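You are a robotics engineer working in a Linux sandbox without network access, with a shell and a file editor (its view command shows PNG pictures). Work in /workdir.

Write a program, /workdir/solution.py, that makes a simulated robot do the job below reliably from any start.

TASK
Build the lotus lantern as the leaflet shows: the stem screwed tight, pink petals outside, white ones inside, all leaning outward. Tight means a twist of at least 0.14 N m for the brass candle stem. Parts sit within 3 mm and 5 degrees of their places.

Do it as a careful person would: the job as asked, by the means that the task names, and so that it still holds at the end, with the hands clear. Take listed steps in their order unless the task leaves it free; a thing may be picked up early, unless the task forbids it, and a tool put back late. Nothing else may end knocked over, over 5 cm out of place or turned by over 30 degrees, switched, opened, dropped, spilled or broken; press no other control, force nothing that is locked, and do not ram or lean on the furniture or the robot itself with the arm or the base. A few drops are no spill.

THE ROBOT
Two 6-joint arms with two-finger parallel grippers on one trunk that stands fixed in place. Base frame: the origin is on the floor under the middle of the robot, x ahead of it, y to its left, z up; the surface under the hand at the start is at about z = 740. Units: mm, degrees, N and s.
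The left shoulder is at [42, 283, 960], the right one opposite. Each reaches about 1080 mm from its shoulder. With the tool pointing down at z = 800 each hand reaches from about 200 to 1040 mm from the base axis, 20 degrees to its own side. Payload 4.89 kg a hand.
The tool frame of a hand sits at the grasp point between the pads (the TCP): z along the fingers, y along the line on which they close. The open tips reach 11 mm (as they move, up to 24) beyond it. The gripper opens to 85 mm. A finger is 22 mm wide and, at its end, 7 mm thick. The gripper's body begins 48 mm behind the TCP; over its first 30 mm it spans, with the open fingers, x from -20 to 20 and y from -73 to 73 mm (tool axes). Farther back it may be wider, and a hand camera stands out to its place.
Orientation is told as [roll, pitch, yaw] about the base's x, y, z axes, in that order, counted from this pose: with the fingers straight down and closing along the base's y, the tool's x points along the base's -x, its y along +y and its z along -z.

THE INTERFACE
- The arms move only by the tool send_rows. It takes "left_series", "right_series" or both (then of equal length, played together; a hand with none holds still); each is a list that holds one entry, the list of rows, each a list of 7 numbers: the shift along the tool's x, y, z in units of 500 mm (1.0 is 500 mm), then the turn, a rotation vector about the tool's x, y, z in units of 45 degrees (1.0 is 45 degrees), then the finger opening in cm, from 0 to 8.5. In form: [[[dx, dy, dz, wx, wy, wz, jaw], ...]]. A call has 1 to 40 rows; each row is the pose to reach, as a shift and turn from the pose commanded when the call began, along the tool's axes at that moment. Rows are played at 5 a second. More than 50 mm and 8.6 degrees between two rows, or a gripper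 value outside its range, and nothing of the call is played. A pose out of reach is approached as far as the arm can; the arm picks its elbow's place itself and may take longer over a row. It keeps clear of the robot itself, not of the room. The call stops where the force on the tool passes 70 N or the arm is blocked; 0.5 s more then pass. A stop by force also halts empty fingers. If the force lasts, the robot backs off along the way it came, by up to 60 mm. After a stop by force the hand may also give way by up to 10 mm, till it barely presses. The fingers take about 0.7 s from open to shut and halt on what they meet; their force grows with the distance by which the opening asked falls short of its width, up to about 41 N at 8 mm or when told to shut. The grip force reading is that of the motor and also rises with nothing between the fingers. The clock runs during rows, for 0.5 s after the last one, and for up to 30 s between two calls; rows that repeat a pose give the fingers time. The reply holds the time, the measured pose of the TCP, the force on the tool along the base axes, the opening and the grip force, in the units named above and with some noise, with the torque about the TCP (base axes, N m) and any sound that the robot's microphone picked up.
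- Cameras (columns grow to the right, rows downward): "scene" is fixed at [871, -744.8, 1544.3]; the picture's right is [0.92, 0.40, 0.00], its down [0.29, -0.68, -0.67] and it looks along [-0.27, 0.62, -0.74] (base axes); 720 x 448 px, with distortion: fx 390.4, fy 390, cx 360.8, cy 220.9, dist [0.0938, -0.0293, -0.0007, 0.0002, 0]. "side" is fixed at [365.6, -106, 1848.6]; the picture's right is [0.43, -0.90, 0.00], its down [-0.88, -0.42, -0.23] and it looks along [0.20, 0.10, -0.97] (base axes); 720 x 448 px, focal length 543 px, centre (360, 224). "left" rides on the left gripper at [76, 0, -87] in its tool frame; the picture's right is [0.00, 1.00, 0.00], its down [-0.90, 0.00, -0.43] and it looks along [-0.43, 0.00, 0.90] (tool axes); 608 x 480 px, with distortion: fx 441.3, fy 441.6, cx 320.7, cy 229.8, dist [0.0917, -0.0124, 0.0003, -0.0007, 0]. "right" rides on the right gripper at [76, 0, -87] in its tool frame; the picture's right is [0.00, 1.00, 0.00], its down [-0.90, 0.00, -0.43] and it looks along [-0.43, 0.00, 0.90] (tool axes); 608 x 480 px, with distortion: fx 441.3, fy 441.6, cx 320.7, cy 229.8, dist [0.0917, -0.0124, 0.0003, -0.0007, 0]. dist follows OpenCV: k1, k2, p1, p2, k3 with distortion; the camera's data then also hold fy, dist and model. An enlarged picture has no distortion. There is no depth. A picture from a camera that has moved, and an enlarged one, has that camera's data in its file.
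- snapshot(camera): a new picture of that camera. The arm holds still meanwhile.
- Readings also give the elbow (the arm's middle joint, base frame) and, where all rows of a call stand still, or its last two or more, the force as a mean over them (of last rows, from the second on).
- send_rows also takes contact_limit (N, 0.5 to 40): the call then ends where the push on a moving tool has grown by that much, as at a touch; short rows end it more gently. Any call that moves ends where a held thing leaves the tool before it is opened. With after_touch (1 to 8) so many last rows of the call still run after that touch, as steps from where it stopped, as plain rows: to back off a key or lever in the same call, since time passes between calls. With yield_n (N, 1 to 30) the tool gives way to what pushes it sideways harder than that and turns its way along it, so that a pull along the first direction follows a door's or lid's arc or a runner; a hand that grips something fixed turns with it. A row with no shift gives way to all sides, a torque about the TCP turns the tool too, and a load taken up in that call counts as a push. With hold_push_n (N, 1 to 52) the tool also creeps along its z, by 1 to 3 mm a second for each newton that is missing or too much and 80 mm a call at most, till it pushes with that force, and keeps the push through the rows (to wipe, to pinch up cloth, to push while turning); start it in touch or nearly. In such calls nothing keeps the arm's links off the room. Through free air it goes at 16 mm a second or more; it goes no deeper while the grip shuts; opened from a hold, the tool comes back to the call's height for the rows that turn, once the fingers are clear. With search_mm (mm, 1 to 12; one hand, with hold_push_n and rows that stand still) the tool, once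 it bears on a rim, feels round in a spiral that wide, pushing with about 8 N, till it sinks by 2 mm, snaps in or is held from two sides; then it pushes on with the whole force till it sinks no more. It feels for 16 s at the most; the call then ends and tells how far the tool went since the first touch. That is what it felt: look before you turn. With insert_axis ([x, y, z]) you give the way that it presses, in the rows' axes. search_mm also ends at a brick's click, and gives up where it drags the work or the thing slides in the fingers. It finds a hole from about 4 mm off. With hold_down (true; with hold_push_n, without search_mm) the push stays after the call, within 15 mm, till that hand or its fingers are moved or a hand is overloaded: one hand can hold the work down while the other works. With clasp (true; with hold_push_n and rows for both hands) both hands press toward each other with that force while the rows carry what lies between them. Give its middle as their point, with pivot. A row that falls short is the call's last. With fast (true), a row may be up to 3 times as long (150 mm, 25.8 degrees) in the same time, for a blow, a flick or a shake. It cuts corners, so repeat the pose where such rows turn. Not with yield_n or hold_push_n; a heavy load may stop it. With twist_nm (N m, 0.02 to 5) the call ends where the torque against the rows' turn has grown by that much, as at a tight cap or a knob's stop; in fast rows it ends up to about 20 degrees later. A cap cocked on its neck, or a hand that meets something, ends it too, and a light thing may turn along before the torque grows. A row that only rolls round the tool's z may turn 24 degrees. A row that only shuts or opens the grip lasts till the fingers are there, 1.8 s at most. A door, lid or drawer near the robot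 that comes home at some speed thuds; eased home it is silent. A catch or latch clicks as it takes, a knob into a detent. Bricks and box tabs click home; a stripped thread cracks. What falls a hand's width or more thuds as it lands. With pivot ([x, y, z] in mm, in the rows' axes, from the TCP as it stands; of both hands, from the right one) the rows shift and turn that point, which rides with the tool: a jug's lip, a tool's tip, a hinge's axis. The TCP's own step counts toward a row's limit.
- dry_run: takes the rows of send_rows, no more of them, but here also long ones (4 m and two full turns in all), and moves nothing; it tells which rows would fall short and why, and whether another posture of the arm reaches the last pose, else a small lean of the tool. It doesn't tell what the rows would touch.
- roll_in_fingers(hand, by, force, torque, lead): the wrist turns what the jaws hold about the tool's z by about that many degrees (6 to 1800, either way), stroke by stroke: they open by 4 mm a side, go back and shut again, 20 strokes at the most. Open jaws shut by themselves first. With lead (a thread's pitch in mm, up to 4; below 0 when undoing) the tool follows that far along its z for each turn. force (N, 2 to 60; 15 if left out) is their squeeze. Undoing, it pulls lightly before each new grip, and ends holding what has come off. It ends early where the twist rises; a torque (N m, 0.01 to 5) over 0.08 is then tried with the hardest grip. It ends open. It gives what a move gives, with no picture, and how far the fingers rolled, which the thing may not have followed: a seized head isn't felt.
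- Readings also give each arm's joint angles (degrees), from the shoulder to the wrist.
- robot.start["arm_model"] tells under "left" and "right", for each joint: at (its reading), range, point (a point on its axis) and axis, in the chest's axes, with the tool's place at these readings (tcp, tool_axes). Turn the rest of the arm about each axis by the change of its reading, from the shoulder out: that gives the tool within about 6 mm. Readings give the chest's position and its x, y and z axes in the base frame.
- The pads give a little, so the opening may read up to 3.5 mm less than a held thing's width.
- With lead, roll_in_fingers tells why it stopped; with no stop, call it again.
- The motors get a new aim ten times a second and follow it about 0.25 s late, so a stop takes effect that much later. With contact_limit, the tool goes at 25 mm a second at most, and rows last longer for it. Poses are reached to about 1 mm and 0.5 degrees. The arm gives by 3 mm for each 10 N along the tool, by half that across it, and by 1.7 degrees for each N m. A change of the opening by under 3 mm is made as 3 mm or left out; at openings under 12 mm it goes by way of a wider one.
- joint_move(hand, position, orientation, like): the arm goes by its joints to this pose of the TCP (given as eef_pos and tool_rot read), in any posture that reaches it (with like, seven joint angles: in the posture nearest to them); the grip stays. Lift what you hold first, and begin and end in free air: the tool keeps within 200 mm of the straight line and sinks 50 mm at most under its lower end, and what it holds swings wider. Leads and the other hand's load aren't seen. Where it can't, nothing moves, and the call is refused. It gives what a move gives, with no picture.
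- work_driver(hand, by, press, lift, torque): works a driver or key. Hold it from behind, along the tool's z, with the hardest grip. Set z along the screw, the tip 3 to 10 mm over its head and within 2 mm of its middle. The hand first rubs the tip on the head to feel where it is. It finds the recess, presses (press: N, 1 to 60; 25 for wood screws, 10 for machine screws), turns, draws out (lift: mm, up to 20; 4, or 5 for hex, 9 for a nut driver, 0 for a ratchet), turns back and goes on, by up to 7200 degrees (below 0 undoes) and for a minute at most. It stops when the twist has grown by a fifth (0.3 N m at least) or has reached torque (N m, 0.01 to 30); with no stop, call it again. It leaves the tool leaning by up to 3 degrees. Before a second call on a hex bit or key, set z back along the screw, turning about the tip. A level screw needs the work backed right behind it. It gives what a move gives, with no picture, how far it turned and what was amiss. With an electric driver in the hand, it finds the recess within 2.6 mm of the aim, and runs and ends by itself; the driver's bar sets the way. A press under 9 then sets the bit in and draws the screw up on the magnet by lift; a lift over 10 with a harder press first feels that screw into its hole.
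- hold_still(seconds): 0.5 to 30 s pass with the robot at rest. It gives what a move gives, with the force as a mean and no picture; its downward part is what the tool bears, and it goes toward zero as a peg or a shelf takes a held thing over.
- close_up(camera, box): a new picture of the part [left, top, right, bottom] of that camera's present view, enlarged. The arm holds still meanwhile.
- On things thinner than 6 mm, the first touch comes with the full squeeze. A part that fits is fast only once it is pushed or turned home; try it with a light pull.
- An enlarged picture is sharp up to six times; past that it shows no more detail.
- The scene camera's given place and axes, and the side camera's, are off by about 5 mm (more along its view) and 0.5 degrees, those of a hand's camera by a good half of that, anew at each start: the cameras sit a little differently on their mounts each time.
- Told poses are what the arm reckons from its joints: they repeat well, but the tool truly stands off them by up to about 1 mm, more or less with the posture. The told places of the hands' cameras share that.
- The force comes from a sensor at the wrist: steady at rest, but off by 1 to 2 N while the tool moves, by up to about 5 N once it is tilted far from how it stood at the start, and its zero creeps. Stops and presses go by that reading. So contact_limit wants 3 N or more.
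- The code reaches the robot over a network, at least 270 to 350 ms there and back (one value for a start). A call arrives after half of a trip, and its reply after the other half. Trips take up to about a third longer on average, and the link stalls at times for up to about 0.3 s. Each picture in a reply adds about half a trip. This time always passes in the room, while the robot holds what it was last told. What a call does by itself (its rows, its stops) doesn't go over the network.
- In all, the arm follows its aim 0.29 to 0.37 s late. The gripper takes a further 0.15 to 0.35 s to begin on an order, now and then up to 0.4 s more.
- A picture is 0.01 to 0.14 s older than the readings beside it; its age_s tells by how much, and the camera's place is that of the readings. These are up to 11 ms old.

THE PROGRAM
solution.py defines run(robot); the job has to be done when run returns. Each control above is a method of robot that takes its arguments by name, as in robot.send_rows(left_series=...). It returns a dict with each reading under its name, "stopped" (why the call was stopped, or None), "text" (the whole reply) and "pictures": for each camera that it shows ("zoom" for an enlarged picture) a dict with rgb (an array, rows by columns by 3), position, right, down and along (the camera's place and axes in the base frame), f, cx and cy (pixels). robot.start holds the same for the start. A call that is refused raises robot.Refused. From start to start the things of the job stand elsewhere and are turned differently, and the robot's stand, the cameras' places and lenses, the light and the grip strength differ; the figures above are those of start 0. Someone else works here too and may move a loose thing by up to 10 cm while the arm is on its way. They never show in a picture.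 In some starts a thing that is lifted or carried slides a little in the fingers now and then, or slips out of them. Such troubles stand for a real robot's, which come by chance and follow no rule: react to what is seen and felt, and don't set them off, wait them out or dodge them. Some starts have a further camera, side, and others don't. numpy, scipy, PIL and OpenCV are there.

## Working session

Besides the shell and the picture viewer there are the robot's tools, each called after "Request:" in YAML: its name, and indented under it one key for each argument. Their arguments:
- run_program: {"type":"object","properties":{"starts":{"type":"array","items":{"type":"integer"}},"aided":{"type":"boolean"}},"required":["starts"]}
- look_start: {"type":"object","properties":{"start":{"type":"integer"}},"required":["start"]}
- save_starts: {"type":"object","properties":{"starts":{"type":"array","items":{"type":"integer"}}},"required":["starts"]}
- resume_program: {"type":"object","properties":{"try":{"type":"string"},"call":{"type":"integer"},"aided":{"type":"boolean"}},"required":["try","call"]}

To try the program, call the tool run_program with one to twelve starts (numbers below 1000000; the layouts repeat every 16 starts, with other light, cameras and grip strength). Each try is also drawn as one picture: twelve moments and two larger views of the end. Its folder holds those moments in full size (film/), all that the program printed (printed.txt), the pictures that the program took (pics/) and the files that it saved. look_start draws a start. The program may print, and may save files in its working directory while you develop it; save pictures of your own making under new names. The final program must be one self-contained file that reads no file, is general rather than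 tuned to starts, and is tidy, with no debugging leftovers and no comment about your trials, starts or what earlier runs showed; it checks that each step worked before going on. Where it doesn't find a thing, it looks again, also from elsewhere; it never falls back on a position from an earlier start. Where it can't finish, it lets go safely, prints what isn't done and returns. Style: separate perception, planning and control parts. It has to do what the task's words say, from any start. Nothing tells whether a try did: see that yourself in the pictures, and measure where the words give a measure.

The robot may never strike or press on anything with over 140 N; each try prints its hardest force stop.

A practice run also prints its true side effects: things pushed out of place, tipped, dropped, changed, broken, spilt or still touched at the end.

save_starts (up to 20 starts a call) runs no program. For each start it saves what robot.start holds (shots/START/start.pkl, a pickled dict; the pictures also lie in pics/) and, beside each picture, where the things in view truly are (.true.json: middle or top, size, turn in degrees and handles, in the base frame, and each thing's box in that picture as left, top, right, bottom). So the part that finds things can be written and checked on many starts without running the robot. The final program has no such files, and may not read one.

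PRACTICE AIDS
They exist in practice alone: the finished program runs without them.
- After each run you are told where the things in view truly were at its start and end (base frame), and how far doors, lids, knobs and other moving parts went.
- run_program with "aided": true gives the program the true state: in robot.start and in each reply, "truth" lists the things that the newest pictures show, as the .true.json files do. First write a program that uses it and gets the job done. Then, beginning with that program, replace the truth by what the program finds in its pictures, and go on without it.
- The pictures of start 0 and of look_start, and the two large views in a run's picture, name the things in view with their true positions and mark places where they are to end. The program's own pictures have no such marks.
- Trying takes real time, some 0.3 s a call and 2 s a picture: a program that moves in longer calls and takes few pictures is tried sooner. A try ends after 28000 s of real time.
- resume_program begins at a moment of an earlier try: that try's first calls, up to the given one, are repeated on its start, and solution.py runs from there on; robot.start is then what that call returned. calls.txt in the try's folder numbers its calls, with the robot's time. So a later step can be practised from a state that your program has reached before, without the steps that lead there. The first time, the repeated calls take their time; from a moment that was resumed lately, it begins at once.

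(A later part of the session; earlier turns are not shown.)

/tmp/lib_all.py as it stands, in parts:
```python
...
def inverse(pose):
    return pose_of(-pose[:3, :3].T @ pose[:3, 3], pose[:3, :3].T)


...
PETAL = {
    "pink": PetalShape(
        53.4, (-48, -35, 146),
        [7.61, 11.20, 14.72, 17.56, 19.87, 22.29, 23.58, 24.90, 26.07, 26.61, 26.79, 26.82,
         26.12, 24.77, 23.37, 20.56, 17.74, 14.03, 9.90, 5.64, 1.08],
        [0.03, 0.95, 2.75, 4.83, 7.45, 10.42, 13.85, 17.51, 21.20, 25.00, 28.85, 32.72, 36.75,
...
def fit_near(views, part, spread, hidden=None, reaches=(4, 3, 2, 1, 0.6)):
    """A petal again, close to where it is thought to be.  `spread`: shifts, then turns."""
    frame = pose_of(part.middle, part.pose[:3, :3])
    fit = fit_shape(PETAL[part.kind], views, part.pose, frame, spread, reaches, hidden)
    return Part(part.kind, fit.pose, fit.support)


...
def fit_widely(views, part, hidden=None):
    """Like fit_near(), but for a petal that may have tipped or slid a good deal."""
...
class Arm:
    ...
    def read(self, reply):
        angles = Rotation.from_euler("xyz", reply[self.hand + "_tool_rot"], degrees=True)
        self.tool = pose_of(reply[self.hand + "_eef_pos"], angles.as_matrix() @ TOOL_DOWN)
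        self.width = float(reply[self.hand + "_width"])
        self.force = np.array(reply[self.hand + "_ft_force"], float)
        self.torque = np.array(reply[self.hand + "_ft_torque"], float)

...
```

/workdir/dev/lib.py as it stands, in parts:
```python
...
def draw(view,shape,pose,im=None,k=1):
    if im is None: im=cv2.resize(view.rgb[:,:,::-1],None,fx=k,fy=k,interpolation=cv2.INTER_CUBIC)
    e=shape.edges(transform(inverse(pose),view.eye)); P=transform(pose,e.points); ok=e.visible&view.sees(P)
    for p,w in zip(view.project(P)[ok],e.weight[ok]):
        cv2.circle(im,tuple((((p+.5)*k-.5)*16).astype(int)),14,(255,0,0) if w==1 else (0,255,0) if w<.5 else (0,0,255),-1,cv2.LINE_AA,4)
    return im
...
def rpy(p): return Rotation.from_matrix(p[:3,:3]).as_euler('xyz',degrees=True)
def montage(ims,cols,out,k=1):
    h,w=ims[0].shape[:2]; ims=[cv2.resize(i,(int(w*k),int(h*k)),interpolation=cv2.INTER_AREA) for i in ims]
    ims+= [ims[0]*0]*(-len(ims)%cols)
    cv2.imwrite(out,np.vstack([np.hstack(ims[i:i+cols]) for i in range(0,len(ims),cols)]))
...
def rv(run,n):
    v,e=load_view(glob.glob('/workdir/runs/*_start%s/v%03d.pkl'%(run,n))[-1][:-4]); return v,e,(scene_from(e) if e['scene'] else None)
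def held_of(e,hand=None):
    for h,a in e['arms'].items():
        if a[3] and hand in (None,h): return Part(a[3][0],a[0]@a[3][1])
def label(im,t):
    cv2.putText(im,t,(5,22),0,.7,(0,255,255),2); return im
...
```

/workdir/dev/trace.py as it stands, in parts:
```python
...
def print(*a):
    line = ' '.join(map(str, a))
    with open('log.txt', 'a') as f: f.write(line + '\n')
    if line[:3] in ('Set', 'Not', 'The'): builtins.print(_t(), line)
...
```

Request:
run_program:
  starts: [96,97,98,99,100,101,102,103,104,105,106,107]

```text
start 96: the program ran to its end; ended at 1486 s after 670 calls; force stops 0; side effects: none; picture: runs/026_start96/film.png
truly, at the start (base frame, mm): lantern base middle [703.0, -14.0, 756.0], turned 96.0 degrees; amber glass liner middle [779.0, 142.0, 748.0], turned 57.0 degrees; tall tealight middle [456.0, -327.0, 750.0], turned -15.0 degrees; pink petal middle [661.0, 338.0, 752.0], turned 120.0 degrees; pink petal middle [821.0, 291.0, 742.0], turned -153.0 degrees; pink petal middle [445.0, 22.0, 742.0], turned -72.0 degrees; pink petal middle [466.0, 183.0, 742.0], turned -22.0 degrees; pink petal middle [449.0, 302.0, 742.0], turned 119.0 degrees; pink petal middle [547.0, 342.0, 752.0], turned 118.0 degrees; white petal middle [537.0, 11.0, 746.0], turned -92.0 degrees; white petal middle [467.0, -433.0, 746.0], turned 84.0 degrees; white petal middle [577.0, -534.0, 746.0], turned 105.0 degrees; white petal middle [767.0, -272.0, 746.0], turned 170.0 degrees; white petal middle [514.0, -105.0, 746.0], turned 7.0 degrees; white petal middle [653.0, -176.0, 746.0], turned 152.0 degrees; brass candle stem middle [451.0, -251.0, 758.0], turned -130.0 degrees
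truly, at the end (base frame, mm): lantern base middle [702.0, -14.0, 756.0], turned 94.0 degrees; amber glass liner middle [702.0, -14.0, 802.0], turned 57.0 degrees; tall tealight middle [702.0, -14.0, 810.0], turned 3.0 degrees; pink petal middle [787.0, 42.0, 787.0], turned -56.0 degrees; pink petal middle [794.0, -59.0, 787.0], turned -116.0 degrees; pink petal middle [611.0, 30.0, 787.0], turned 64.0 degrees; pink petal middle [618.0, -72.0, 787.0], turned 124.0 degrees; pink petal middle [709.0, -116.0, 787.0], turned -176.0 degrees; pink petal middle [695.0, 87.0, 787.0], turned 4.0 degrees; white petal middle [671.0, 33.0, 798.0], turned 34.0 degrees; white petal middle [646.0, -18.0, 798.0], turned 94.0 degrees; white petal middle [727.0, 37.0, 798.0], turned -26.0 degrees; white petal middle [759.0, -10.0, 798.0], turned -86.0 degrees; white petal middle [735.0, -61.0, 798.0], turned -146.0 degrees; white petal middle [677.0, -66.0, 798.0], turned 154.0 degrees; brass candle stem middle [702.0, -14.0, 782.0], turned -128.0 degrees
 240 Setback: the tealight left the right hand.
 502 Setback: the petal doesn't go into its slot.
 678 Setback: the petal doesn't go into its slot.
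1486 The lantern is built.

start 97: the program ran to its end; ended at 989 s after 409 calls; force stops 0; side effects: none; picture: runs/026_start97/film.png
truly, at the start (base frame, mm): lantern base middle [667.0, -20.0, 756.0], turned 39.0 degrees; amber glass liner middle [761.0, 152.0, 748.0], turned -31.0 degrees; tall tealight middle [490.0, 14.0, 750.0], turned 20.0 degrees; pink petal middle [571.0, 356.0, 781.0], turned -90.0 degrees; pink petal middle [459.0, 183.0, 742.0], turned 166.0 degrees; pink petal middle [571.0, 184.0, 781.0], turned -90.0 degrees; pink petal middle [688.0, 419.0, 742.0], turned 54.0 degrees; pink petal middle [468.0, 352.0, 742.0], turned 117.0 degrees; pink petal middle [805.0, 365.0, 742.0], turned -53.0 degrees; white petal middle [666.0, -467.0, 746.0], turned -174.0 degrees; white petal middle [465.0, -248.0, 746.0], turned 162.0 degrees; white petal middle [519.0, -455.0, 746.0], turned 98.0 degrees; white petal middle [451.0, -345.0, 746.0], turned 71.0 degrees; white petal middle [467.0, -49.0, 746.0], turned 90.0 degrees; white petal middle [756.0, -367.0, 746.0], turned -136.0 degrees; brass candle stem middle [487.0, -133.0, 758.0], turned 154.0 degrees
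truly, at the end (base frame, mm): lantern base middle [666.0, -21.0, 756.0], turned 36.0 degrees; amber glass liner middle [666.0, -21.0, 802.0], turned -31.0 degrees; tall tealight middle [666.0, -21.0, 810.0], turned 19.0 degrees; pink petal middle [655.0, 81.0, 787.0], turned 6.0 degrees; pink petal middle [584.0, -81.0, 787.0], turned 126.0 degrees; pink petal middle [678.0, -122.0, 787.0], turned -174.0 degrees; pink petal middle [749.0, 40.0, 787.0], turned -54.0 degrees; pink petal middle [573.0, 20.0, 787.0], turned 66.0 degrees; pink petal middle [760.0, -62.0, 787.0], turned -114.0 degrees; white petal middle [689.0, 31.0, 798.0], turned -24.0 degrees; white petal middle [700.0, -67.0, 798.0], turned -144.0 degrees; white petal middle [644.0, -73.0, 798.0], turned 156.0 degrees; white petal middle [610.0, -28.0, 798.0], turned 96.0 degrees; white petal middle [633.0, 25.0, 798.0], turned 36.0 degrees; white petal middle [723.0, -14.0, 798.0], turned -84.0 degrees; brass candle stem middle [666.0, -21.0, 782.0], turned 152.0 degrees
 989 The lantern is built.

start 98: the program ran to its end; ended at 1201 s after 492 calls; force stops 0; side effects: none; picture: runs/026_start98/film.png
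truly, at the start (base frame, mm): lantern base middle [764.0, -13.0, 756.0], turned -89.0 degrees; amber glass liner middle [543.0, 60.0, 748.0], turned 171.0 degrees; tall tealight middle [601.0, -38.0, 750.0], turned 111.0 degrees; pink petal middle [623.0, 377.0, 752.0], turned -157.0 degrees; pink petal middle [727.0, 279.0, 752.0], turned 75.0 degrees; pink petal middle [607.0, 198.0, 781.0], turned -91.0 degrees; pink petal middle [864.0, 396.0, 742.0], turned 30.0 degrees; pink petal middle [498.0, 186.0, 742.0], turned -138.0 degrees; pink petal middle [796.0, 142.0, 742.0], turned 130.0 degrees; white petal middle [873.0, -243.0, 746.0], turned 2.0 degrees; white petal middle [547.0, -261.0, 754.0], turned 113.0 degrees; white petal middle [464.0, -80.0, 745.0], turned -116.0 degrees; white petal middle [811.0, -121.0, 755.0], turned -154.0 degrees; white petal middle [638.0, -161.0, 752.0], turned -17.0 degrees; white petal middle [684.0, -467.0, 746.0], turned -134.0 degrees; brass candle stem middle [461.0, -332.0, 758.0], turned -156.0 degrees
truly, at the end (base frame, mm): lantern base middle [764.0, -13.0, 756.0], turned -90.0 degrees; amber glass liner middle [764.0, -13.0, 802.0], turned 171.0 degrees; tall tealight middle [764.0, -13.0, 810.0], turned 111.0 degrees; pink petal middle [765.0, -115.0, 787.0], turned -180.0 degrees; pink petal middle [764.0, 89.0, 787.0], turned 0.0 degrees; pink petal middle [676.0, -64.0, 787.0], turned 120.0 degrees; pink petal middle [852.0, 39.0, 787.0], turned -60.0 degrees; pink petal middle [676.0, 38.0, 787.0], turned 60.0 degrees; pink petal middle [853.0, -63.0, 787.0], turned -120.0 degrees; white petal middle [792.0, 37.0, 798.0], turned -30.0 degrees; white petal middle [707.0, -13.0, 798.0], turned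 90.0 degrees; white petal middle [736.0, 37.0, 798.0], turned 30.0 degrees; white petal middle [793.0, -62.0, 798.0], turned -150.0 degrees; white petal middle [821.0, -13.0, 798.0], turned -90.0 degrees; white petal middle [736.0, -62.0, 798.0], turned 150.0 degrees; brass candle stem middle [764.0, -13.0, 782.0], turned -170.0 degrees
  99 Setback: the stem left the right hand.
1201 The lantern is built.

start 99: the program ran to its end; ended at 1206 s after 501 calls; force stops 0; side effects: none; picture: runs/026_start99/film.png
truly, at the start (base frame, mm): lantern base middle [647.0, -65.0, 756.0], turned -90.0 degrees; amber glass liner middle [484.0, -10.0, 748.0], turned 127.0 degrees; tall tealight middle [555.0, 64.0, 750.0], turned -69.0 degrees; pink petal middle [571.0, 306.0, 781.0], turned -90.0 degrees; pink petal middle [463.0, 338.0, 742.0], turned 123.0 degrees; pink petal middle [536.0, 230.0, 752.0], turned -62.0 degrees; pink petal middle [774.0, 349.0, 742.0], turned -7.0 degrees; pink petal middle [781.0, 249.0, 742.0], turned 180.0 degrees; pink petal middle [699.0, 125.0, 752.0], turned 28.0 degrees; white petal middle [472.0, -100.0, 746.0], turned 97.0 degrees; white petal middle [440.0, -181.0, 746.0], turned -92.0 degrees; white petal middle [544.0, -539.0, 746.0], turned -94.0 degrees; white petal middle [498.0, -272.0, 746.0], turned -107.0 degrees; white petal middle [762.0, -362.0, 792.0], turned -86.0 degrees; white petal middle [643.0, -232.0, 751.0], turned -27.0 degrees; brass candle stem middle [510.0, -393.0, 758.0], turned 23.0 degrees
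truly, at the end (base frame, mm): lantern base middle [647.0, -65.0, 756.0], turned -91.0 degrees; amber glass liner middle [646.0, -65.0, 802.0], turned 127.0 degrees; tall tealight middle [647.0, -65.0, 810.0], turned -68.0 degrees; pink petal middle [644.0, -167.0, 787.0], turned 179.0 degrees; pink petal middle [559.0, -12.0, 787.0], turned 59.0 degrees; pink petal middle [557.0, -114.0, 787.0], turned 119.0 degrees; pink petal middle [736.0, -16.0, 787.0], turned -61.0 degrees; pink petal middle [734.0, -118.0, 787.0], turned -121.0 degrees; pink petal middle [649.0, 37.0, 787.0], turned -1.0 degrees; white petal middle [619.0, -15.0, 798.0], turned 29.0 degrees; white petal middle [590.0, -63.0, 798.0], turned 89.0 degrees; white petal middle [676.0, -16.0, 798.0], turned -31.0 degrees; white petal middle [617.0, -113.0, 798.0], turned 149.0 degrees; white petal middle [674.0, -114.0, 798.0], turned -151.0 degrees; white petal middle [703.0, -66.0, 798.0], turned -91.0 degrees; brass candle stem middle [647.0, -65.0, 782.0], turned 24.0 degrees
 390 Setback: the pink petal left the left hand.
 745 Setback: the white petal left the right hand.
1206 The lantern is built.

start 100: the program ran to its end; ended at 1182 s after 509 calls; force stops 0; side effects: none; picture: runs/026_start100/film.png
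truly, at the start (base frame, mm): lantern base middle [547.0, -115.0, 756.0], turned -90.0 degrees; amber glass liner middle [328.0, 65.0, 748.0], turned 98.0 degrees; tall tealight middle [536.0, -250.0, 750.0], turned 5.0 degrees; pink petal middle [356.0, 178.0, 742.0], turned -106.0 degrees; pink petal middle [640.0, 72.0, 742.0], turned -3.0 degrees; pink petal middle [471.0, 84.0, 781.0], turned -90.0 degrees; pink petal middle [523.0, 262.0, 753.0], turned 138.0 degrees; pink petal middle [359.0, 294.0, 742.0], turned -10.0 degrees; pink petal middle [370.0, -108.0, 742.0], turned -81.0 degrees; white petal middle [397.0, -535.0, 746.0], turned 54.0 degrees; white petal middle [351.0, -412.0, 746.0], turned 8.0 degrees; white petal middle [311.0, -196.0, 745.0], turned -118.0 degrees; white petal middle [443.0, -241.0, 746.0], turned -94.0 degrees; white petal middle [686.0, -467.0, 746.0], turned -4.0 degrees; white petal middle [365.0, -309.0, 746.0], turned -85.0 degrees; brass candle stem middle [410.0, -11.0, 758.0], turned 100.0 degrees
truly, at the end (base frame, mm): lantern base middle [547.0, -115.0, 756.0], turned -91.0 degrees; amber glass liner middle [547.0, -115.0, 802.0], turned 83.0 degrees; tall tealight middle [546.0, -115.0, 810.0], turned 6.0 degrees; pink petal middle [458.0, -165.0, 787.0], turned 119.0 degrees; pink petal middle [636.0, -65.0, 787.0], turned -61.0 degrees; pink petal middle [545.0, -217.0, 787.0], turned 179.0 degrees; pink petal middle [634.0, -168.0, 787.0], turned -121.0 degrees; pink petal middle [548.0, -13.0, 787.0], turned -1.0 degrees; pink petal middle [459.0, -63.0, 787.0], turned 59.0 degrees; white petal middle [518.0, -164.0, 798.0], turned 149.0 degrees; white petal middle [575.0, -165.0, 798.0], turned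 -151.0 degrees; white petal middle [490.0, -114.0, 798.0], turned 89.0 degrees; white petal middle [519.0, -65.0, 798.0], turned 29.0 degrees; white petal middle [604.0, -116.0, 798.0], turned -91.0 degrees; white petal middle [576.0, -66.0, 798.0], turned -31.0 degrees; brass candle stem middle [547.0, -115.0, 782.0], turned 100.0 degrees
 197 Setback: the liner left the left hand.
1182 The lantern is built.

start 101: the program ran to its end; ended at 1411 s after 615 calls; force stops 0; side effects: none; picture: runs/026_start101/film.png
truly, at the start (base frame, mm): lantern base middle [596.0, -88.0, 756.0], turned -90.0 degrees; amber glass liner middle [425.0, 10.0, 748.0], turned -35.0 degrees; tall tealight middle [321.0, -198.0, 750.0], turned -9.0 degrees; pink petal middle [656.0, 91.0, 742.0], turned 3.0 degrees; pink petal middle [417.0, 289.0, 744.0], turned -54.0 degrees; pink petal middle [709.0, 300.0, 742.0], turned -49.0 degrees; pink petal middle [531.0, 279.0, 752.0], turned 138.0 degrees; pink petal middle [332.0, -23.0, 742.0], turned 15.0 degrees; pink petal middle [371.0, 128.0, 742.0], turned -175.0 degrees; white petal middle [572.0, -238.0, 746.0], turned -151.0 degrees; white petal middle [357.0, -301.0, 746.0], turned -109.0 degrees; white petal middle [450.0, -464.0, 792.0], turned -90.0 degrees; white petal middle [692.0, -382.0, 746.0], turned 120.0 degrees; white petal middle [365.0, -477.0, 746.0], turned 35.0 degrees; white petal middle [353.0, -384.0, 746.0], turned -4.0 degrees; brass candle stem middle [443.0, -152.0, 758.0], turned 41.0 degrees
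truly, at the end (base frame, mm): lantern base middle [596.0, -89.0, 756.0], turned -90.0 degrees; amber glass liner middle [596.0, -89.0, 802.0], turned -36.0 degrees; tall tealight middle [596.0, -89.0, 810.0], turned -9.0 degrees; pink petal middle [684.0, -39.0, 787.0], turned -60.0 degrees; pink petal middle [595.0, -191.0, 787.0], turned 180.0 degrees; pink petal middle [684.0, -141.0, 787.0], turned -120.0 degrees; pink petal middle [597.0, 13.0, 787.0], turned 0.0 degrees; pink petal middle [508.0, -37.0, 787.0], turned 60.0 degrees; pink petal middle [507.0, -140.0, 787.0], turned 120.0 degrees; white petal middle [567.0, -40.0, 798.0], turned 30.0 degrees; white petal middle [539.0, -88.0, 798.0], turned 90.0 degrees; white petal middle [624.0, -139.0, 798.0], turned -150.0 degrees; white petal middle [624.0, -40.0, 798.0], turned -30.0 degrees; white petal middle [567.0, -138.0, 798.0], turned 150.0 degrees; white petal middle [653.0, -89.0, 798.0], turned -90.0 degrees; brass candle stem middle [596.0, -89.0, 782.0], turned 44.0 degrees
 667 Setback: the petal doesn't go into its slot.
1245 Setback: the petal can't go in as it is held.
1410 The lantern is built.

start 102: the program ran to its end; ended at 1006 s after 435 calls; force stops 0; side effects: none; picture: runs/026_start102/film.png
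truly, at the start (base frame, mm): lantern base middle [556.0, -104.0, 756.0], turned 99.0 degrees; amber glass liner middle [392.0, -7.0, 748.0], turned 107.0 degrees; tall tealight middle [383.0, -97.0, 750.0], turned 8.0 degrees; pink petal middle [573.0, 324.0, 752.0], turned -161.0 degrees; pink petal middle [410.0, 327.0, 752.0], turned -133.0 degrees; pink petal middle [402.0, 138.0, 752.0], turned -69.0 degrees; pink petal middle [360.0, 231.0, 742.0], turned -101.0 degrees; pink petal middle [717.0, 259.0, 742.0], turned 26.0 degrees; pink petal middle [632.0, 55.0, 742.0], turned -39.0 degrees; white petal middle [543.0, 57.0, 746.0], turned 13.0 degrees; white petal middle [327.0, -358.0, 746.0], turned 89.0 degrees; white petal middle [578.0, -502.0, 746.0], turned -92.0 degrees; white petal middle [321.0, -308.0, 746.0], turned -25.0 degrees; white petal middle [384.0, -488.0, 746.0], turned -148.0 degrees; white petal middle [389.0, -343.0, 746.0], turned 177.0 degrees; brass candle stem middle [387.0, -178.0, 758.0], turned 80.0 degrees
truly, at the end (base frame, mm): lantern base middle [555.0, -104.0, 756.0], turned 97.0 degrees; amber glass liner middle [555.0, -104.0, 802.0], turned 109.0 degrees; tall tealight middle [555.0, -104.0, 810.0], turned 8.0 degrees; pink petal middle [542.0, -3.0, 787.0], turned 7.0 degrees; pink petal middle [568.0, -205.0, 787.0], turned -173.0 degrees; pink petal middle [461.0, -65.0, 787.0], turned 67.0 degrees; pink petal middle [474.0, -166.0, 787.0], turned 127.0 degrees; pink petal middle [649.0, -143.0, 787.0], turned -113.0 degrees; pink petal middle [636.0, -42.0, 787.0], turned -53.0 degrees; white petal middle [521.0, -59.0, 798.0], turned 37.0 degrees; white petal middle [577.0, -52.0, 798.0], turned -23.0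 degrees; white petal middle [611.0, -97.0, 798.0], turned -83.0 degrees; white petal middle [590.0, -149.0, 798.0], turned -143.0 degrees; white petal middle [533.0, -157.0, 798.0], turned 157.0 degrees; white petal middle [499.0, -111.0, 798.0], turned 97.0 degrees; brass candle stem middle [555.0, -104.0, 782.0], turned 66.0 degrees
1006 The lantern is built.

start 103: the program ran to its end; ended at 1566 s after 715 calls; force stops 0; side effects: none; picture: runs/026_start103/film.png
truly, at the start (base frame, mm): lantern base middle [547.0, 35.0, 756.0], turned -90.0 degrees; amber glass liner middle [415.0, 103.0, 748.0], turned 93.0 degrees; tall tealight middle [354.0, 37.0, 750.0], turned -100.0 degrees; pink petal middle [527.0, 457.0, 742.0], turned 79.0 degrees; pink petal middle [365.0, 317.0, 742.0], turned -43.0 degrees; pink petal middle [506.0, 192.0, 752.0], turned -44.0 degrees; pink petal middle [674.0, 434.0, 742.0], turned -19.0 degrees; pink petal middle [649.0, 295.0, 742.0], turned 157.0 degrees; pink petal middle [627.0, 193.0, 742.0], turned -179.0 degrees; white petal middle [537.0, -420.0, 746.0], turned -122.0 degrees; white petal middle [316.0, -133.0, 746.0], turned 176.0 degrees; white petal middle [364.0, -155.0, 746.0], turned -102.0 degrees; white petal middle [363.0, -298.0, 746.0], turned 153.0 degrees; white petal middle [338.0, -233.0, 746.0], turned 113.0 degrees; white petal middle [632.0, -128.0, 746.0], turned -1.0 degrees; brass candle stem middle [392.0, -58.0, 758.0], turned -6.0 degrees
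truly, at the end (base frame, mm): lantern base middle [546.0, 35.0, 756.0], turned -92.0 degrees; amber glass liner middle [546.0, 35.0, 802.0], turned 93.0 degrees; tall tealight middle [546.0, 35.0, 810.0], turned -100.0 degrees; pink petal middle [456.0, -12.0, 787.0], turned 118.0 degrees; pink petal middle [543.0, -67.0, 787.0], turned 178.0 degrees; pink petal middle [550.0, 137.0, 787.0], turned -2.0 degrees; pink petal middle [637.0, 82.0, 787.0], turned -62.0 degrees; pink petal middle [460.0, 90.0, 787.0], turned 58.0 degrees; pink petal middle [633.0, -19.0, 787.0], turned -122.0 degrees; white petal middle [603.0, 33.0, 798.0], turned -92.0 degrees; white petal middle [490.0, 37.0, 798.0], turned 88.0 degrees; white petal middle [577.0, 83.0, 798.0], turned -32.0 degrees; white petal middle [573.0, -15.0, 798.0], turned -152.0 degrees; white petal middle [516.0, -13.0, 798.0], turned 148.0 degrees; white petal middle [520.0, 86.0, 798.0], turned 28.0 degrees; brass candle stem middle [546.0, 35.0, 782.0], turned -6.0 degrees
 519 Setback: the petal doesn't go into its slot.
1019 Setback: the petal doesn't go into its slot.
1566 The lantern is built.

start 104: the program ran to its end; ended at 1379 s after 594 calls; force stops 0; side effects: none; picture: runs/026_start104/film.png
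truly, at the start (base frame, mm): lantern base middle [717.0, 26.0, 756.0], turned 7.0 degrees; amber glass liner middle [563.0, 93.0, 748.0], turned -153.0 degrees; tall tealight middle [524.0, -9.0, 750.0], turned 98.0 degrees; pink petal middle [581.0, 294.0, 752.0], turned -68.0 degrees; pink petal middle [483.0, 275.0, 742.0], turned -169.0 degrees; pink petal middle [865.0, 257.0, 742.0], turned -178.0 degrees; pink petal middle [905.0, 358.0, 742.0], turned -88.0 degrees; pink petal middle [726.0, 270.0, 781.0], turned -90.0 degrees; pink petal middle [530.0, 180.0, 742.0], turned 0.0 degrees; white petal middle [462.0, -182.0, 746.0], turned -128.0 degrees; white petal middle [515.0, -216.0, 750.0], turned -55.0 degrees; white petal middle [636.0, -113.0, 746.0], turned -152.0 degrees; white petal middle [610.0, -483.0, 746.0], turned 119.0 degrees; white petal middle [486.0, -369.0, 746.0], turned 7.0 degrees; white petal middle [808.0, -112.0, 746.0], turned 97.0 degrees; brass candle stem middle [531.0, -87.0, 758.0], turned -100.0 degrees
truly, at the end (base frame, mm): lantern base middle [717.0, 25.0, 756.0], turned 7.0 degrees; amber glass liner middle [717.0, 25.0, 802.0], turned -154.0 degrees; tall tealight middle [717.0, 25.0, 810.0], turned 98.0 degrees; pink petal middle [656.0, 108.0, 787.0], turned 37.0 degrees; pink petal middle [616.0, 14.0, 787.0], turned 97.0 degrees; pink petal middle [819.0, 37.0, 787.0], turned -83.0 degrees; pink petal middle [676.0, -68.0, 787.0], turned 157.0 degrees; pink petal middle [758.0, 119.0, 787.0], turned -23.0 degrees; pink petal middle [778.0, -56.0, 787.0], turned -143.0 degrees; white petal middle [724.0, -31.0, 798.0], turned -173.0 degrees; white petal middle [769.0, 3.0, 798.0], turned -113.0 degrees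; white petal middle [671.0, -8.0, 798.0], turned 127.0 degrees; white petal middle [763.0, 59.0, 798.0], turned -53.0 degrees; white petal middle [710.0, 82.0, 798.0], turned 7.0 degrees; white petal middle [665.0, 48.0, 798.0], turned 67.0 degrees; brass candle stem middle [717.0, 25.0, 782.0], turned -98.0 degrees
 534 Setback: the base isn't where it was.
1016 Setback: the fingers shut to 28 mm on the white petal.
1187 Setback: the white petal left the right hand.
1378 The lantern is built.

start 105: the program ran to its end; ended at 996 s after 441 calls; force stops 0; side effects: none; picture: runs/026_start105/film.png
truly, at the start (base frame, mm): lantern base middle [638.0, -85.0, 756.0], turned 178.0 degrees; amber glass liner middle [496.0, -106.0, 748.0], turned 131.0 degrees; tall tealight middle [501.0, 112.0, 750.0], turned 45.0 degrees; pink petal middle [513.0, 289.0, 742.0], turned 122.0 degrees; pink petal middle [615.0, 156.0, 781.0], turned -93.0 degrees; pink petal middle [611.0, 70.0, 781.0], turned -93.0 degrees; pink petal middle [819.0, 46.0, 742.0], turned -129.0 degrees; pink petal middle [647.0, 238.0, 753.0], turned 156.0 degrees; pink petal middle [491.0, 23.0, 742.0], turned -156.0 degrees; white petal middle [533.0, -474.0, 752.0], turned 101.0 degrees; white petal middle [896.0, -336.0, 746.0], turned -83.0 degrees; white petal middle [509.0, -398.0, 746.0], turned -154.0 degrees; white petal middle [511.0, -282.0, 746.0], turned -162.0 degrees; white petal middle [578.0, -568.0, 746.0], turned 81.0 degrees; white petal middle [736.0, -226.0, 746.0], turned 78.0 degrees; brass candle stem middle [602.0, -234.0, 758.0], turned -151.0 degrees
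truly, at the end (base frame, mm): lantern base middle [638.0, -85.0, 756.0], turned 178.0 degrees; amber glass liner middle [638.0, -85.0, 802.0], turned 130.0 degrees; tall tealight middle [638.0, -86.0, 810.0], turned 45.0 degrees; pink petal middle [583.0, -172.0, 787.0], turned 148.0 degrees; pink petal middle [685.0, -176.0, 787.0], turned -152.0 degrees; pink petal middle [590.0, 5.0, 787.0], turned 28.0 degrees; pink petal middle [740.0, -90.0, 787.0], turned -92.0 degrees; pink petal middle [693.0, 1.0, 787.0], turned -32.0 degrees; pink petal middle [536.0, -81.0, 787.0], turned 88.0 degrees; white petal middle [641.0, -29.0, 798.0], turned -2.0 degrees; white petal middle [688.0, -59.0, 798.0], turned -62.0 degrees; white petal middle [588.0, -112.0, 798.0], turned 118.0 degrees; white petal middle [590.0, -55.0, 798.0], turned 58.0 degrees; white petal middle [636.0, -142.0, 798.0], turned 178.0 degrees; white petal middle [686.0, -116.0, 798.0], turned -122.0 degrees; brass candle stem middle [638.0, -85.0, 782.0], turned -149.0 degrees
 996 The lantern is built.

start 106: the program ran to its end; ended at 1055 s after 448 calls; force stops 0; side effects: none; picture: runs/026_start106/film.png
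truly, at the start (base frame, mm): lantern base middle [701.0, -135.0, 756.0], turned 91.0 degrees; amber glass liner middle [469.0, 131.0, 748.0], turned 60.0 degrees; tall tealight middle [558.0, -22.0, 750.0], turned 72.0 degrees; pink petal middle [592.0, 306.0, 752.0], turned -161.0 degrees; pink petal middle [469.0, 328.0, 742.0], turned -92.0 degrees; pink petal middle [579.0, 126.0, 752.0], turned -22.0 degrees; pink petal middle [701.0, 333.0, 753.0], turned -174.0 degrees; pink petal middle [771.0, 231.0, 752.0], turned 180.0 degrees; pink petal middle [723.0, 63.0, 742.0], turned 58.0 degrees; white petal middle [467.0, -310.0, 746.0], turned 1.0 degrees; white petal middle [772.0, -516.0, 746.0], turned -53.0 degrees; white petal middle [486.0, -389.0, 752.0], turned 100.0 degrees; white petal middle [775.0, -320.0, 746.0], turned -60.0 degrees; white petal middle [597.0, -555.0, 746.0], turned 16.0 degrees; white petal middle [552.0, -149.0, 746.0], turned 133.0 degrees; brass candle stem middle [433.0, -108.0, 758.0], turned -142.0 degrees
truly, at the end (base frame, mm): lantern base middle [701.0, -135.0, 756.0], turned 92.0 degrees; amber glass liner middle [701.0, -135.0, 802.0], turned 60.0 degrees; tall tealight middle [700.0, -135.0, 810.0], turned 72.0 degrees; pink petal middle [703.0, -237.0, 787.0], turned -178.0 degrees; pink petal middle [698.0, -33.0, 787.0], turned 2.0 degrees; pink petal middle [614.0, -189.0, 787.0], turned 122.0 degrees; pink petal middle [790.0, -184.0, 787.0], turned -118.0 degrees; pink petal middle [788.0, -82.0, 787.0], turned -58.0 degrees; pink petal middle [611.0, -86.0, 787.0], turned 62.0 degrees; white petal middle [731.0, -183.0, 798.0], turned -148.0 degrees; white petal middle [671.0, -87.0, 798.0], turned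 32.0 degrees; white petal middle [674.0, -185.0, 798.0], turned 152.0 degrees; white petal middle [728.0, -85.0, 798.0], turned -28.0 degrees; white petal middle [644.0, -137.0, 798.0], turned 92.0 degrees; white petal middle [758.0, -133.0, 798.0], turned -88.0 degrees; brass candle stem middle [701.0, -135.0, 782.0], turned -139.0 degrees
 436 Setback: the base isn't where it was.
1055 The lantern is built.

start 107: the program ran to its end; ended at 1181 s after 530 calls; force stops 0; side effects: none; picture: runs/026_start107/film.png
truly, at the start (base frame, mm): lantern base middle [641.0, 31.0, 756.0], turned -21.0 degrees; amber glass liner middle [479.0, 183.0, 748.0], turned -139.0 degrees; tall tealight middle [438.0, 16.0, 750.0], turned 46.0 degrees; pink petal middle [599.0, 388.0, 752.0], turned 163.0 degrees; pink petal middle [391.0, 235.0, 742.0], turned -151.0 degrees; pink petal middle [597.0, 195.0, 781.0], turned -96.0 degrees; pink petal middle [798.0, 344.0, 742.0], turned -119.0 degrees; pink petal middle [447.0, 341.0, 742.0], turned 20.0 degrees; pink petal middle [727.0, 218.0, 752.0], turned 28.0 degrees; white petal middle [498.0, -148.0, 746.0], turned 139.0 degrees; white petal middle [494.0, -437.0, 746.0], turned 96.0 degrees; white petal middle [393.0, -178.0, 746.0], turned 12.0 degrees; white petal middle [418.0, -313.0, 746.0], turned 96.0 degrees; white petal middle [603.0, -450.0, 746.0], turned 87.0 degrees; white petal middle [605.0, -364.0, 792.0], turned -90.0 degrees; brass candle stem middle [397.0, -67.0, 758.0], turned 67.0 degrees
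truly, at the end (base frame, mm): lantern base middle [641.0, 31.0, 756.0], turned -23.0 degrees; amber glass liner middle [640.0, 31.0, 802.0], turned -140.0 degrees; tall tealight middle [641.0, 31.0, 810.0], turned 46.0 degrees; pink petal middle [652.0, -70.0, 787.0], turned -173.0 degrees; pink petal middle [547.0, 72.0, 787.0], turned 67.0 degrees; pink petal middle [629.0, 133.0, 787.0], turned 7.0 degrees; pink petal middle [734.0, -9.0, 787.0], turned -113.0 degrees; pink petal middle [559.0, -30.0, 787.0], turned 127.0 degrees; pink petal middle [723.0, 92.0, 787.0], turned -53.0 degrees; white petal middle [607.0, 77.0, 798.0], turned 37.0 degrees; white petal middle [618.0, -21.0, 798.0], turned 157.0 degrees; white petal middle [584.0, 25.0, 798.0], turned 97.0 degrees; white petal middle [663.0, 84.0, 798.0], turned -23.0 degrees; white petal middle [697.0, 38.0, 798.0], turned -83.0 degrees; white petal middle [675.0, -14.0, 798.0], turned -143.0 degrees; brass candle stem middle [641.0, 31.0, 782.0], turned 67.0 degrees
 540 Setback: the petal doesn't go into its slot.
1181 The lantern is built.
```

```bash
cd /workdir; cp -r src /tmp/src_v23; for s in 96 101 103 107; do echo "=== $s"; grep -B22 "doesn't go into" runs/026_start$s/log.txt | cut -c1-150; done
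```

```text
=== 96
 377   touch [ -0.5  -0.2 -13.2] [ 0.1 -0.8  0.6]
 382   laid [447.1 -74.6 742.9]
 382 JOB pink [453.  24. 754.] 0.56 left waist -20 in c-0 -> ('pink', 4) None cpu 46
 390   loose v38 ('0.86', '[ 0.3  0.2 -0.6] [-0.5 -0.3  0.5]')
 396   touch [-0.2 -0.1 -4.2] [0.1 0.1 1. ]
 398   reach [-0.4 -0.2  0. ] tips 0.4
 400   grasp left 53.1 21.5
 408   held v39 0.68 [-0.  -1.2  0.8] [ 1.1 -1.3 -1.7]
 413   held v40 0.67 [-0.  -0.  -0.1] [ 0.2 -0.1 -0. ]
 413   base v40 0.98 22 [-0.5  1.2  0. ]
 422   press [ 0.2 -0.1  3.6] -> [-0.1 -0.2 -3. ] True [ 0.2 -0.9 -1.5]
 427   press [0.5 0.2 4.1] -> [ 0.6  0.9 -3.7] True [ 0.7 -1.  -1.8]
 437   press [-1.2  1.   3.8] -> [-0.6  0.8 -1.6] True [-0.3 -0.5  0.6]
 446   press [ 1.4 -0.1  3.5] -> [ 1.2  0.3 -1.2] True [-1.3 -1.2  1.8]
 453   press [-0.1  0.2  4.4] -> [-0.1  0.8 -1.3] True [-0.9 -1.3  1.1]
 457   held v41 0.66 [ 0.   0.  -0.1] [-2.5 -0.   0.2]
 457   base v41 0.98 17 [ 0.1  0.1 -0. ]
 464   press [0.2 0.4 3.4] -> [-0.3  0.6 -2.2] True [-0.8 -1.2  1.2]
 473   press [0.4 0.4 3.7] -> [ 0.3  0.6 -3.6] True [ 0.8 -0.8 -1.5]
 482   press [ 0.2 -0.1  2.9] -> [-0.3  0.6 -3.1] True [-0.2 -1.2 -1. ]
 492   press [ 0.6 -0.8  2.7] -> [ 0.3 -0.1 -3.1] True [ 0.1 -0.7 -1.2]
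 501   press [-0.9  0.1  3.2] -> [-0.3  0.6 -2. ] True [-1.1 -0.7  0.8]
Setback: the petal doesn't go into its slot.
--
      found white [447.1 -74.6 742.9] 180 109 1.00
      found pink [496.5  23.8 754.3] 45 -48 1.00
 549 JOB pink [496.  24. 754.] 1.00 right waist -20 in c0 -> ('pink', 4) None cpu 58
 563   loose v52 ('0.82', '[ 1.6  0.3 -0.3] [-0.7 -0.1  0.3]')
 569   touch [-0.  -0.8 -4.2] [ 0.   1.4 -0.2]
 570   reach [-0.2 -0.9  0.8] tips -0.2
 573   grasp right 53.8 21.9
 584   held v53 0.68 [ 0.2 -0.6 -0.2] [ 0.6 -1.5 -2.5]
 590   held v54 0.70 [-0.  -0.1 -0. ] [ 0.1 -0.1 -0.1]
 590   base v54 0.99 16 [ 0.2 -1.3 -0. ]
 594   press [0.4 0.1 3. ] -> [ 0.6  0.1 -1.8] True [-1.3  0.  -0.2]
 603   press [0.9 0.  4.1] -> [ 0.5  0.1 -2. ] True [-0.7  0.4  0.2]
 612   press [-1.1  0.7  3.6] -> [ 0.1  0.5 -1.8] True [-0.8  0.6 -0.3]
 622   press [-0.3 -0.4  3. ] -> [-0.   0.5 -2. ] True [-1.2  0.5 -0.1]
 631   press [-1.4 -0.3  3.2] -> [-0.3  0.5 -1.5] True [-1.2  0.9  0.2]
 634   held v55 0.69 [-0.   0.1 -0. ] [-1.7 -0.1  0.1]
 634   base v55 1.00 17 [ 0.1  0.  -0.1]
 640   press [0.3 0.4 3.6] -> [ 0.3  0.6 -3.7] True [ 1.   1.5 -3. ]
 649   press [0.4 0.6 3.5] -> [-0.   1.  -5.9] True [ 0.1  0.9 -2.6]
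 659   press [-0.6 -0.7  3.1] -> [-0.3  0.3 -1.8] True [-0.9  1.3  0.3]
 668   press [ 1.1 -1.   4.3] -> [ 0.9  0.2 -1.4] True [-0.8  0.2 -0.6]
 677   press [ 0.4 -1.1  3.5] -> [ 0.3 -0.4 -0.2] True [-1.   0.4  0. ]
Setback: the petal doesn't go into its slot.
=== 101
 533   press [-0.2  0.2  3.7] -> [  0.1  -0.1 -11.6] True [1.9 0.  2.3]
 539   seated v42 ('pink', 2) 0.78 [-0.3  0.1 -0.2] [-3.1  0.2 -0.1]
 539 JOB pink [371. 120. 754.] 0.66 left waist -20 in c14 -> ('pink', 4) None cpu 38
 549   loose v43 ('0.85', '[-0.4  0.3 -1.5] [ 0.1 -0.2  0. ]')
 557   touch [ 0.3 -0.1 -3.3] [ 1.6 -0.7  2.7]
 558   reach [ 0. -1.  2.] tips -1.1
 561   grasp left 53.6 21.9
 567   held v44 0.70 [ 0.  -0.5 -0. ] [ 0.2 -0.1 -1.1]
 573   held v45 0.70 [ 0. -0. -0.] [ 0.  0. -0.]
 573   base v45 0.97 16 [-0.8 -0.8 -0. ]
 581   press [-0.4 -0.4  3. ] -> [-0.   0.3 -2.7] True [ 0.2 -0.3 -1.3]
 591   press [0.6 0.1 3.8] -> [ 0.3  1.  -2.3] True [-0.4  0.1  0.2]
 600   press [-0.7  0.2  3.6] -> [-0.6  1.1 -2.2] True [-0.8 -0.4  0.7]
 609   press [ 0.7 -0.3  3.8] -> [ 0.5  0.5 -1.2] True [-1.1 -0.6  0.8]
 618   press [-0.7 -0.9  3. ] -> [-0.8 -0.5 -1.1] True [0.1 0.2 0.3]
 621   held v46 0.70 [-0.   0.1 -0.1] [-3.5 -0.3  0.2]
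 621   base v46 0.93 15 [ 0.  -0.1 -0. ]
 630   press [ 0.1 -0.3  3. ] -> [ 0.3  0.7 -2.5] True [-0.5 -0.3  0.3]
 639   press [-0.4  0.4  3.9] -> [-0.5  0.2 -1. ] True [-0.7 -0.6  0.8]
 648   press [ 1.1 -0.8  4. ] -> [ 1.  -0.2 -0.8] True [-0.5 -0.6  0.8]
 656   press [ 0.2 -1.   3.7] -> [ 0.2 -0.3 -0.6] True [0.2 0.1 0.6]
 666   press [-1.1 -0.2  3. ] -> [-0.3 -0.6 -1.4] True [ 0.4  0.4 -0.1]
Setback: the petal doesn't go into its slot.
=== 103
 394   press [ 0.  -0.5  4. ] -> [ -0.4  -0.4 -11.5] True [-0.2  1.1  1.4]
 401   seated v31 ('pink', 0) 0.85 [-0.5 -0.3 -0.1] [-3.5  0.2 -0. ]
 401 JOB pink [370. 322. 754.] 0.66 left waist -20 in c-1 -> ('pink', 4) None cpu 28
 410   loose v32 ('0.79', '[-0.3  0.1  0.1] [ 0.2 -0.2 -0.3]')
 416   touch [-0.6 -0.5 -3.3] [0.1 0.  0.7]
 417   reach [-0.4 -0.5  0.7] tips 0.4
 419   grasp left 53.2 28.4
 429   held v33 0.80 [ 0.  -0.  -0.3] [ 0.6 -0.3 -0.6]
 434   held v34 0.72 [ 0.2 -0.8  1.3] [-0.2 -1.6 -2.2]
 434   base v34 0.96 15 [-0.3 -0.   0. ]
 442   press [-0.1 -0.6  4.1] -> [ 0.1 -0.5 -1.3] True [-0.3 -0.2  0.9]
 448   press [-0.6 -0.   3.6] -> [-0.  -0.1 -1.6] True [-1.1  0.2  0.3]
 457   press [-1.2  0.   3.3] -> [-0.9 -0.  -1.1] True [-1.  -0.1  0.4]
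 466   press [ 0.7 -0.1  3.1] -> [ 0.2  0.6 -2.3] True [-0.8 -0.3  0.6]
 475   press [0.5 0.6 4.1] -> [ 0.1  0.8 -2.4] True [-0.5 -0.6  0.6]
 478   held v35 0.71 [ 0. -0.  0.] [-1.7  0.   0.1]
 478   base v35 0.99 17 [ 0.1 -0.1  0.1]
 486   press [-0.3  0.9  4.1] -> [-0.2  0.5 -2.2] True [-0.6 -0.5  1. ]
 494   press [ 0.4 -0.1  3.5] -> [ 0.   0.5 -3.1] True [ 0.5 -0.9 -1.6]
 503   press [ 1.1 -0.4  2.9] -> [ 0.7  0.1 -2.2] True [-0.4 -1.1  0.3]
 509   press [-0.6 -0.1  3.2] -> [-0.1  0.4 -2. ] True [-1.3 -0.3  0.4]
 518   press [-0.4 -1.   3.9] -> [-0.8 -0.3 -0.8] True [-0.5 -1.5  1.1]
Setback: the petal doesn't go into its slot.
--
      found white [348.2  -0.8 742.9] 0 109 1.00
      found pink [329.8 211.9 754.4] 164 -47 0.66
 912 JOB pink [330. 212. 754.] 0.66 left waist -20 in c-1 -> ('pink', 4) None cpu 72
 919   loose v88 ('0.84', '[-0.5  0.4 -0.4] [-0.4 -0.3 -0.2]')
 926   touch [-0.2 -0.1 -3.4] [ 0.9 -1.4 -0.1]
 927   reach [-0.6  0.   1.2] tips -0.7
 929   grasp left 53.7 28.8
 935   held v89 0.74 [ 0.2 -0.7  0.6] [ 0.2 -1.7 -2.2]
 940   held v90 0.72 [ 0. -0. -0.] [ 0.3 -0.1 -0.2]
 940   base v90 0.97 16 [ 0.3 -0.4  0. ]
 949   press [-0.5 -0.7  3.7] -> [-0.1 -0.8 -1.5] True [-0.8 -0.7  0.3]
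 958   press [ 0.4 -0.3  3.5] -> [ 0.1 -0.1 -2.6] True [ 0.6 -1.3 -1.2]
 965   press [-0.6  0.1  3. ] -> [ 0.1  0.2 -1.8] True [-2.5 -1.7  1.8]
 974   press [-1.7  0.7  3.3] -> [-1.2  0.5 -0.5] True [-0.2 -0.3  0. ]
 982   press [ 1.4 -0.3  3.3] -> [ 1.  -0.4 -0.7] True [-0.5 -1.7  0.6]
 986   held v91 0.72 [-0.  0. -0.] [-1.8 -0.1  0. ]
 986   base v91 0.98 17 [ 0.1 -0.2 -0. ]
 990   press [0.6 0.1 3.5] -> [ 0.2  1.1 -2.6] True [-0.2 -1.5  0.6]
 994   press [-0.2 -0.3  3.7] -> [-0.4  0.4 -1.1] True [-1.  -1.3  0.8]
1003   press [0.7 0.1 3.2] -> [ 0.5  0.4 -1.4] True [-0.8 -1.7  1. ]
1012   press [0.6 0.1 3.2] -> [ 0.3  0.7 -1.2] True [-0.9 -1.5  1. ]
1018   press [-0.4 -0.9  3.6] -> [-0.2 -0.6 -0.3] True [-0.6 -1.   0.7]
Setback: the petal doesn't go into its slot.
=== 107
 407   press [-0.  -0.3  3.6] -> [  0.1  -0.1 -12.2] True [ 0.1 -0.7  0.3]
 414   seated v34 ('pink', 3) 0.75 [-0.  -0.4  0. ] [-3.7  0.1 -0. ]
 414 JOB pink [445. 347. 755.] 0.64 left waist -20 in c-0 -> ('pink', 4) None cpu 28
 426   loose v35 ('0.73', '[0.1 1.  0.6] [0.  0.8 0.4]')
 434   touch [ 0.3 -0.7 -3. ] [ 0.8 -1.   0.6]
 435   reach [ 0.4 -0.7  1.3] tips 0.1
 438   grasp left 53.3 28.1
 450   held v36 0.80 [ 0.2 -0.  -0.5] [ 0.6 -1.1 -1.4]
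 456   held v37 0.72 [ 0.2 -0.7  1.2] [-0.4 -1.1 -1.9]
 456   base v37 0.98 17 [0.8 0.2 0. ]
 462   press [ 0.1 -0.1  2.9] -> [ 0.1  0.5 -2.2] True [-1.1 -0.1 -0.4]
 468   press [-0.3  0.1  3.7] -> [-0.2  0.4 -1.8] True [-1.2  0.6 -0.2]
 477   press [-0.1 -0.8  3.8] -> [ 0.1  0.  -1.7] True [-1.2  0.4 -0.1]
 486   press [ 0.1 -0.6  3.5] -> [ 0.   0.2 -2. ] True [-1.2 -0.2  0. ]
 495   press [-1.4 -1.1  3.6] -> [-1.3 -0.2 -0.8] True [-1.4 -0.9 -0.1]
 498   held v38 0.72 [-0. -0.  0.] [-1.8 -0.2  0. ]
 498   base v38 0.99 17 [ 0.2 -0.3 -0. ]
 507   press [-0.6 -0.   3.5] -> [ 0.1  0.1 -1.8] True [-1.3  0.1 -0.1]
 516   press [-0.5  0.   3.7] -> [-0.2  0.5 -1.7] True [-1.4  0.2  0. ]
 524   press [ 1.2 -0.2  4.4] -> [ 0.6  0.4 -2.8] True [-0.1 -0.1 -1.9]
 533   press [-0.7  0.4  2.8] -> [-0.   0.6 -2.2] True [-1.1  0.9  0.2]
 539   press [-1.2 -0.5  3.8] -> [-0.9 -0.  -0.9] True [-1.6  0.2  0.4]
Setback: the petal doesn't go into its slot.
```

```bash
cd /workdir && cat > /tmp/m.py <<'E'
exec(open('/workdir/dev/lib.py').read())
ims=[]
for s,n in [(96,39),(103,33),(103,34),(107,37)]:
    v,e,sc=rv(s,n); p=held_of(e); f=fit_widely([v],p)
    g=fit_near([v],p,(.01,.01,.01,.01,.01,.01))
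    print(s,n,f.support,g.support,(inverse(p.pose)@f.pose)[:3,3],rpy(inverse(p.pose)@f.pose))
    ims.append(label(draw(v,PETAL['pink'],f.pose,k=1.5),'%d %d'%(s,n)))
montage(ims,2,'/tmp/m.png',1)
E
OMP_NUM_THREADS=1 python3 /tmp/m.py
```

```text
96 39 0.6796681645815804 0.5663887358735124 [ 0.28 -0.26  0.32] [ 1.07 -1.27 -1.74]
103 33 0.7978682758882726 0.6960448943832283 [-0.04  0.56 -0.64] [ 0.65 -0.27 -0.65]
103 34 0.7237994618671459 0.8046621031496758 [ 0.43 -1.01  1.41] [-0.23 -1.55 -2.24]
107 37 0.719999999988899 0.7990751574141115 [ 0.24 -0.99  1.38] [-0.35 -1.14 -1.91]
```

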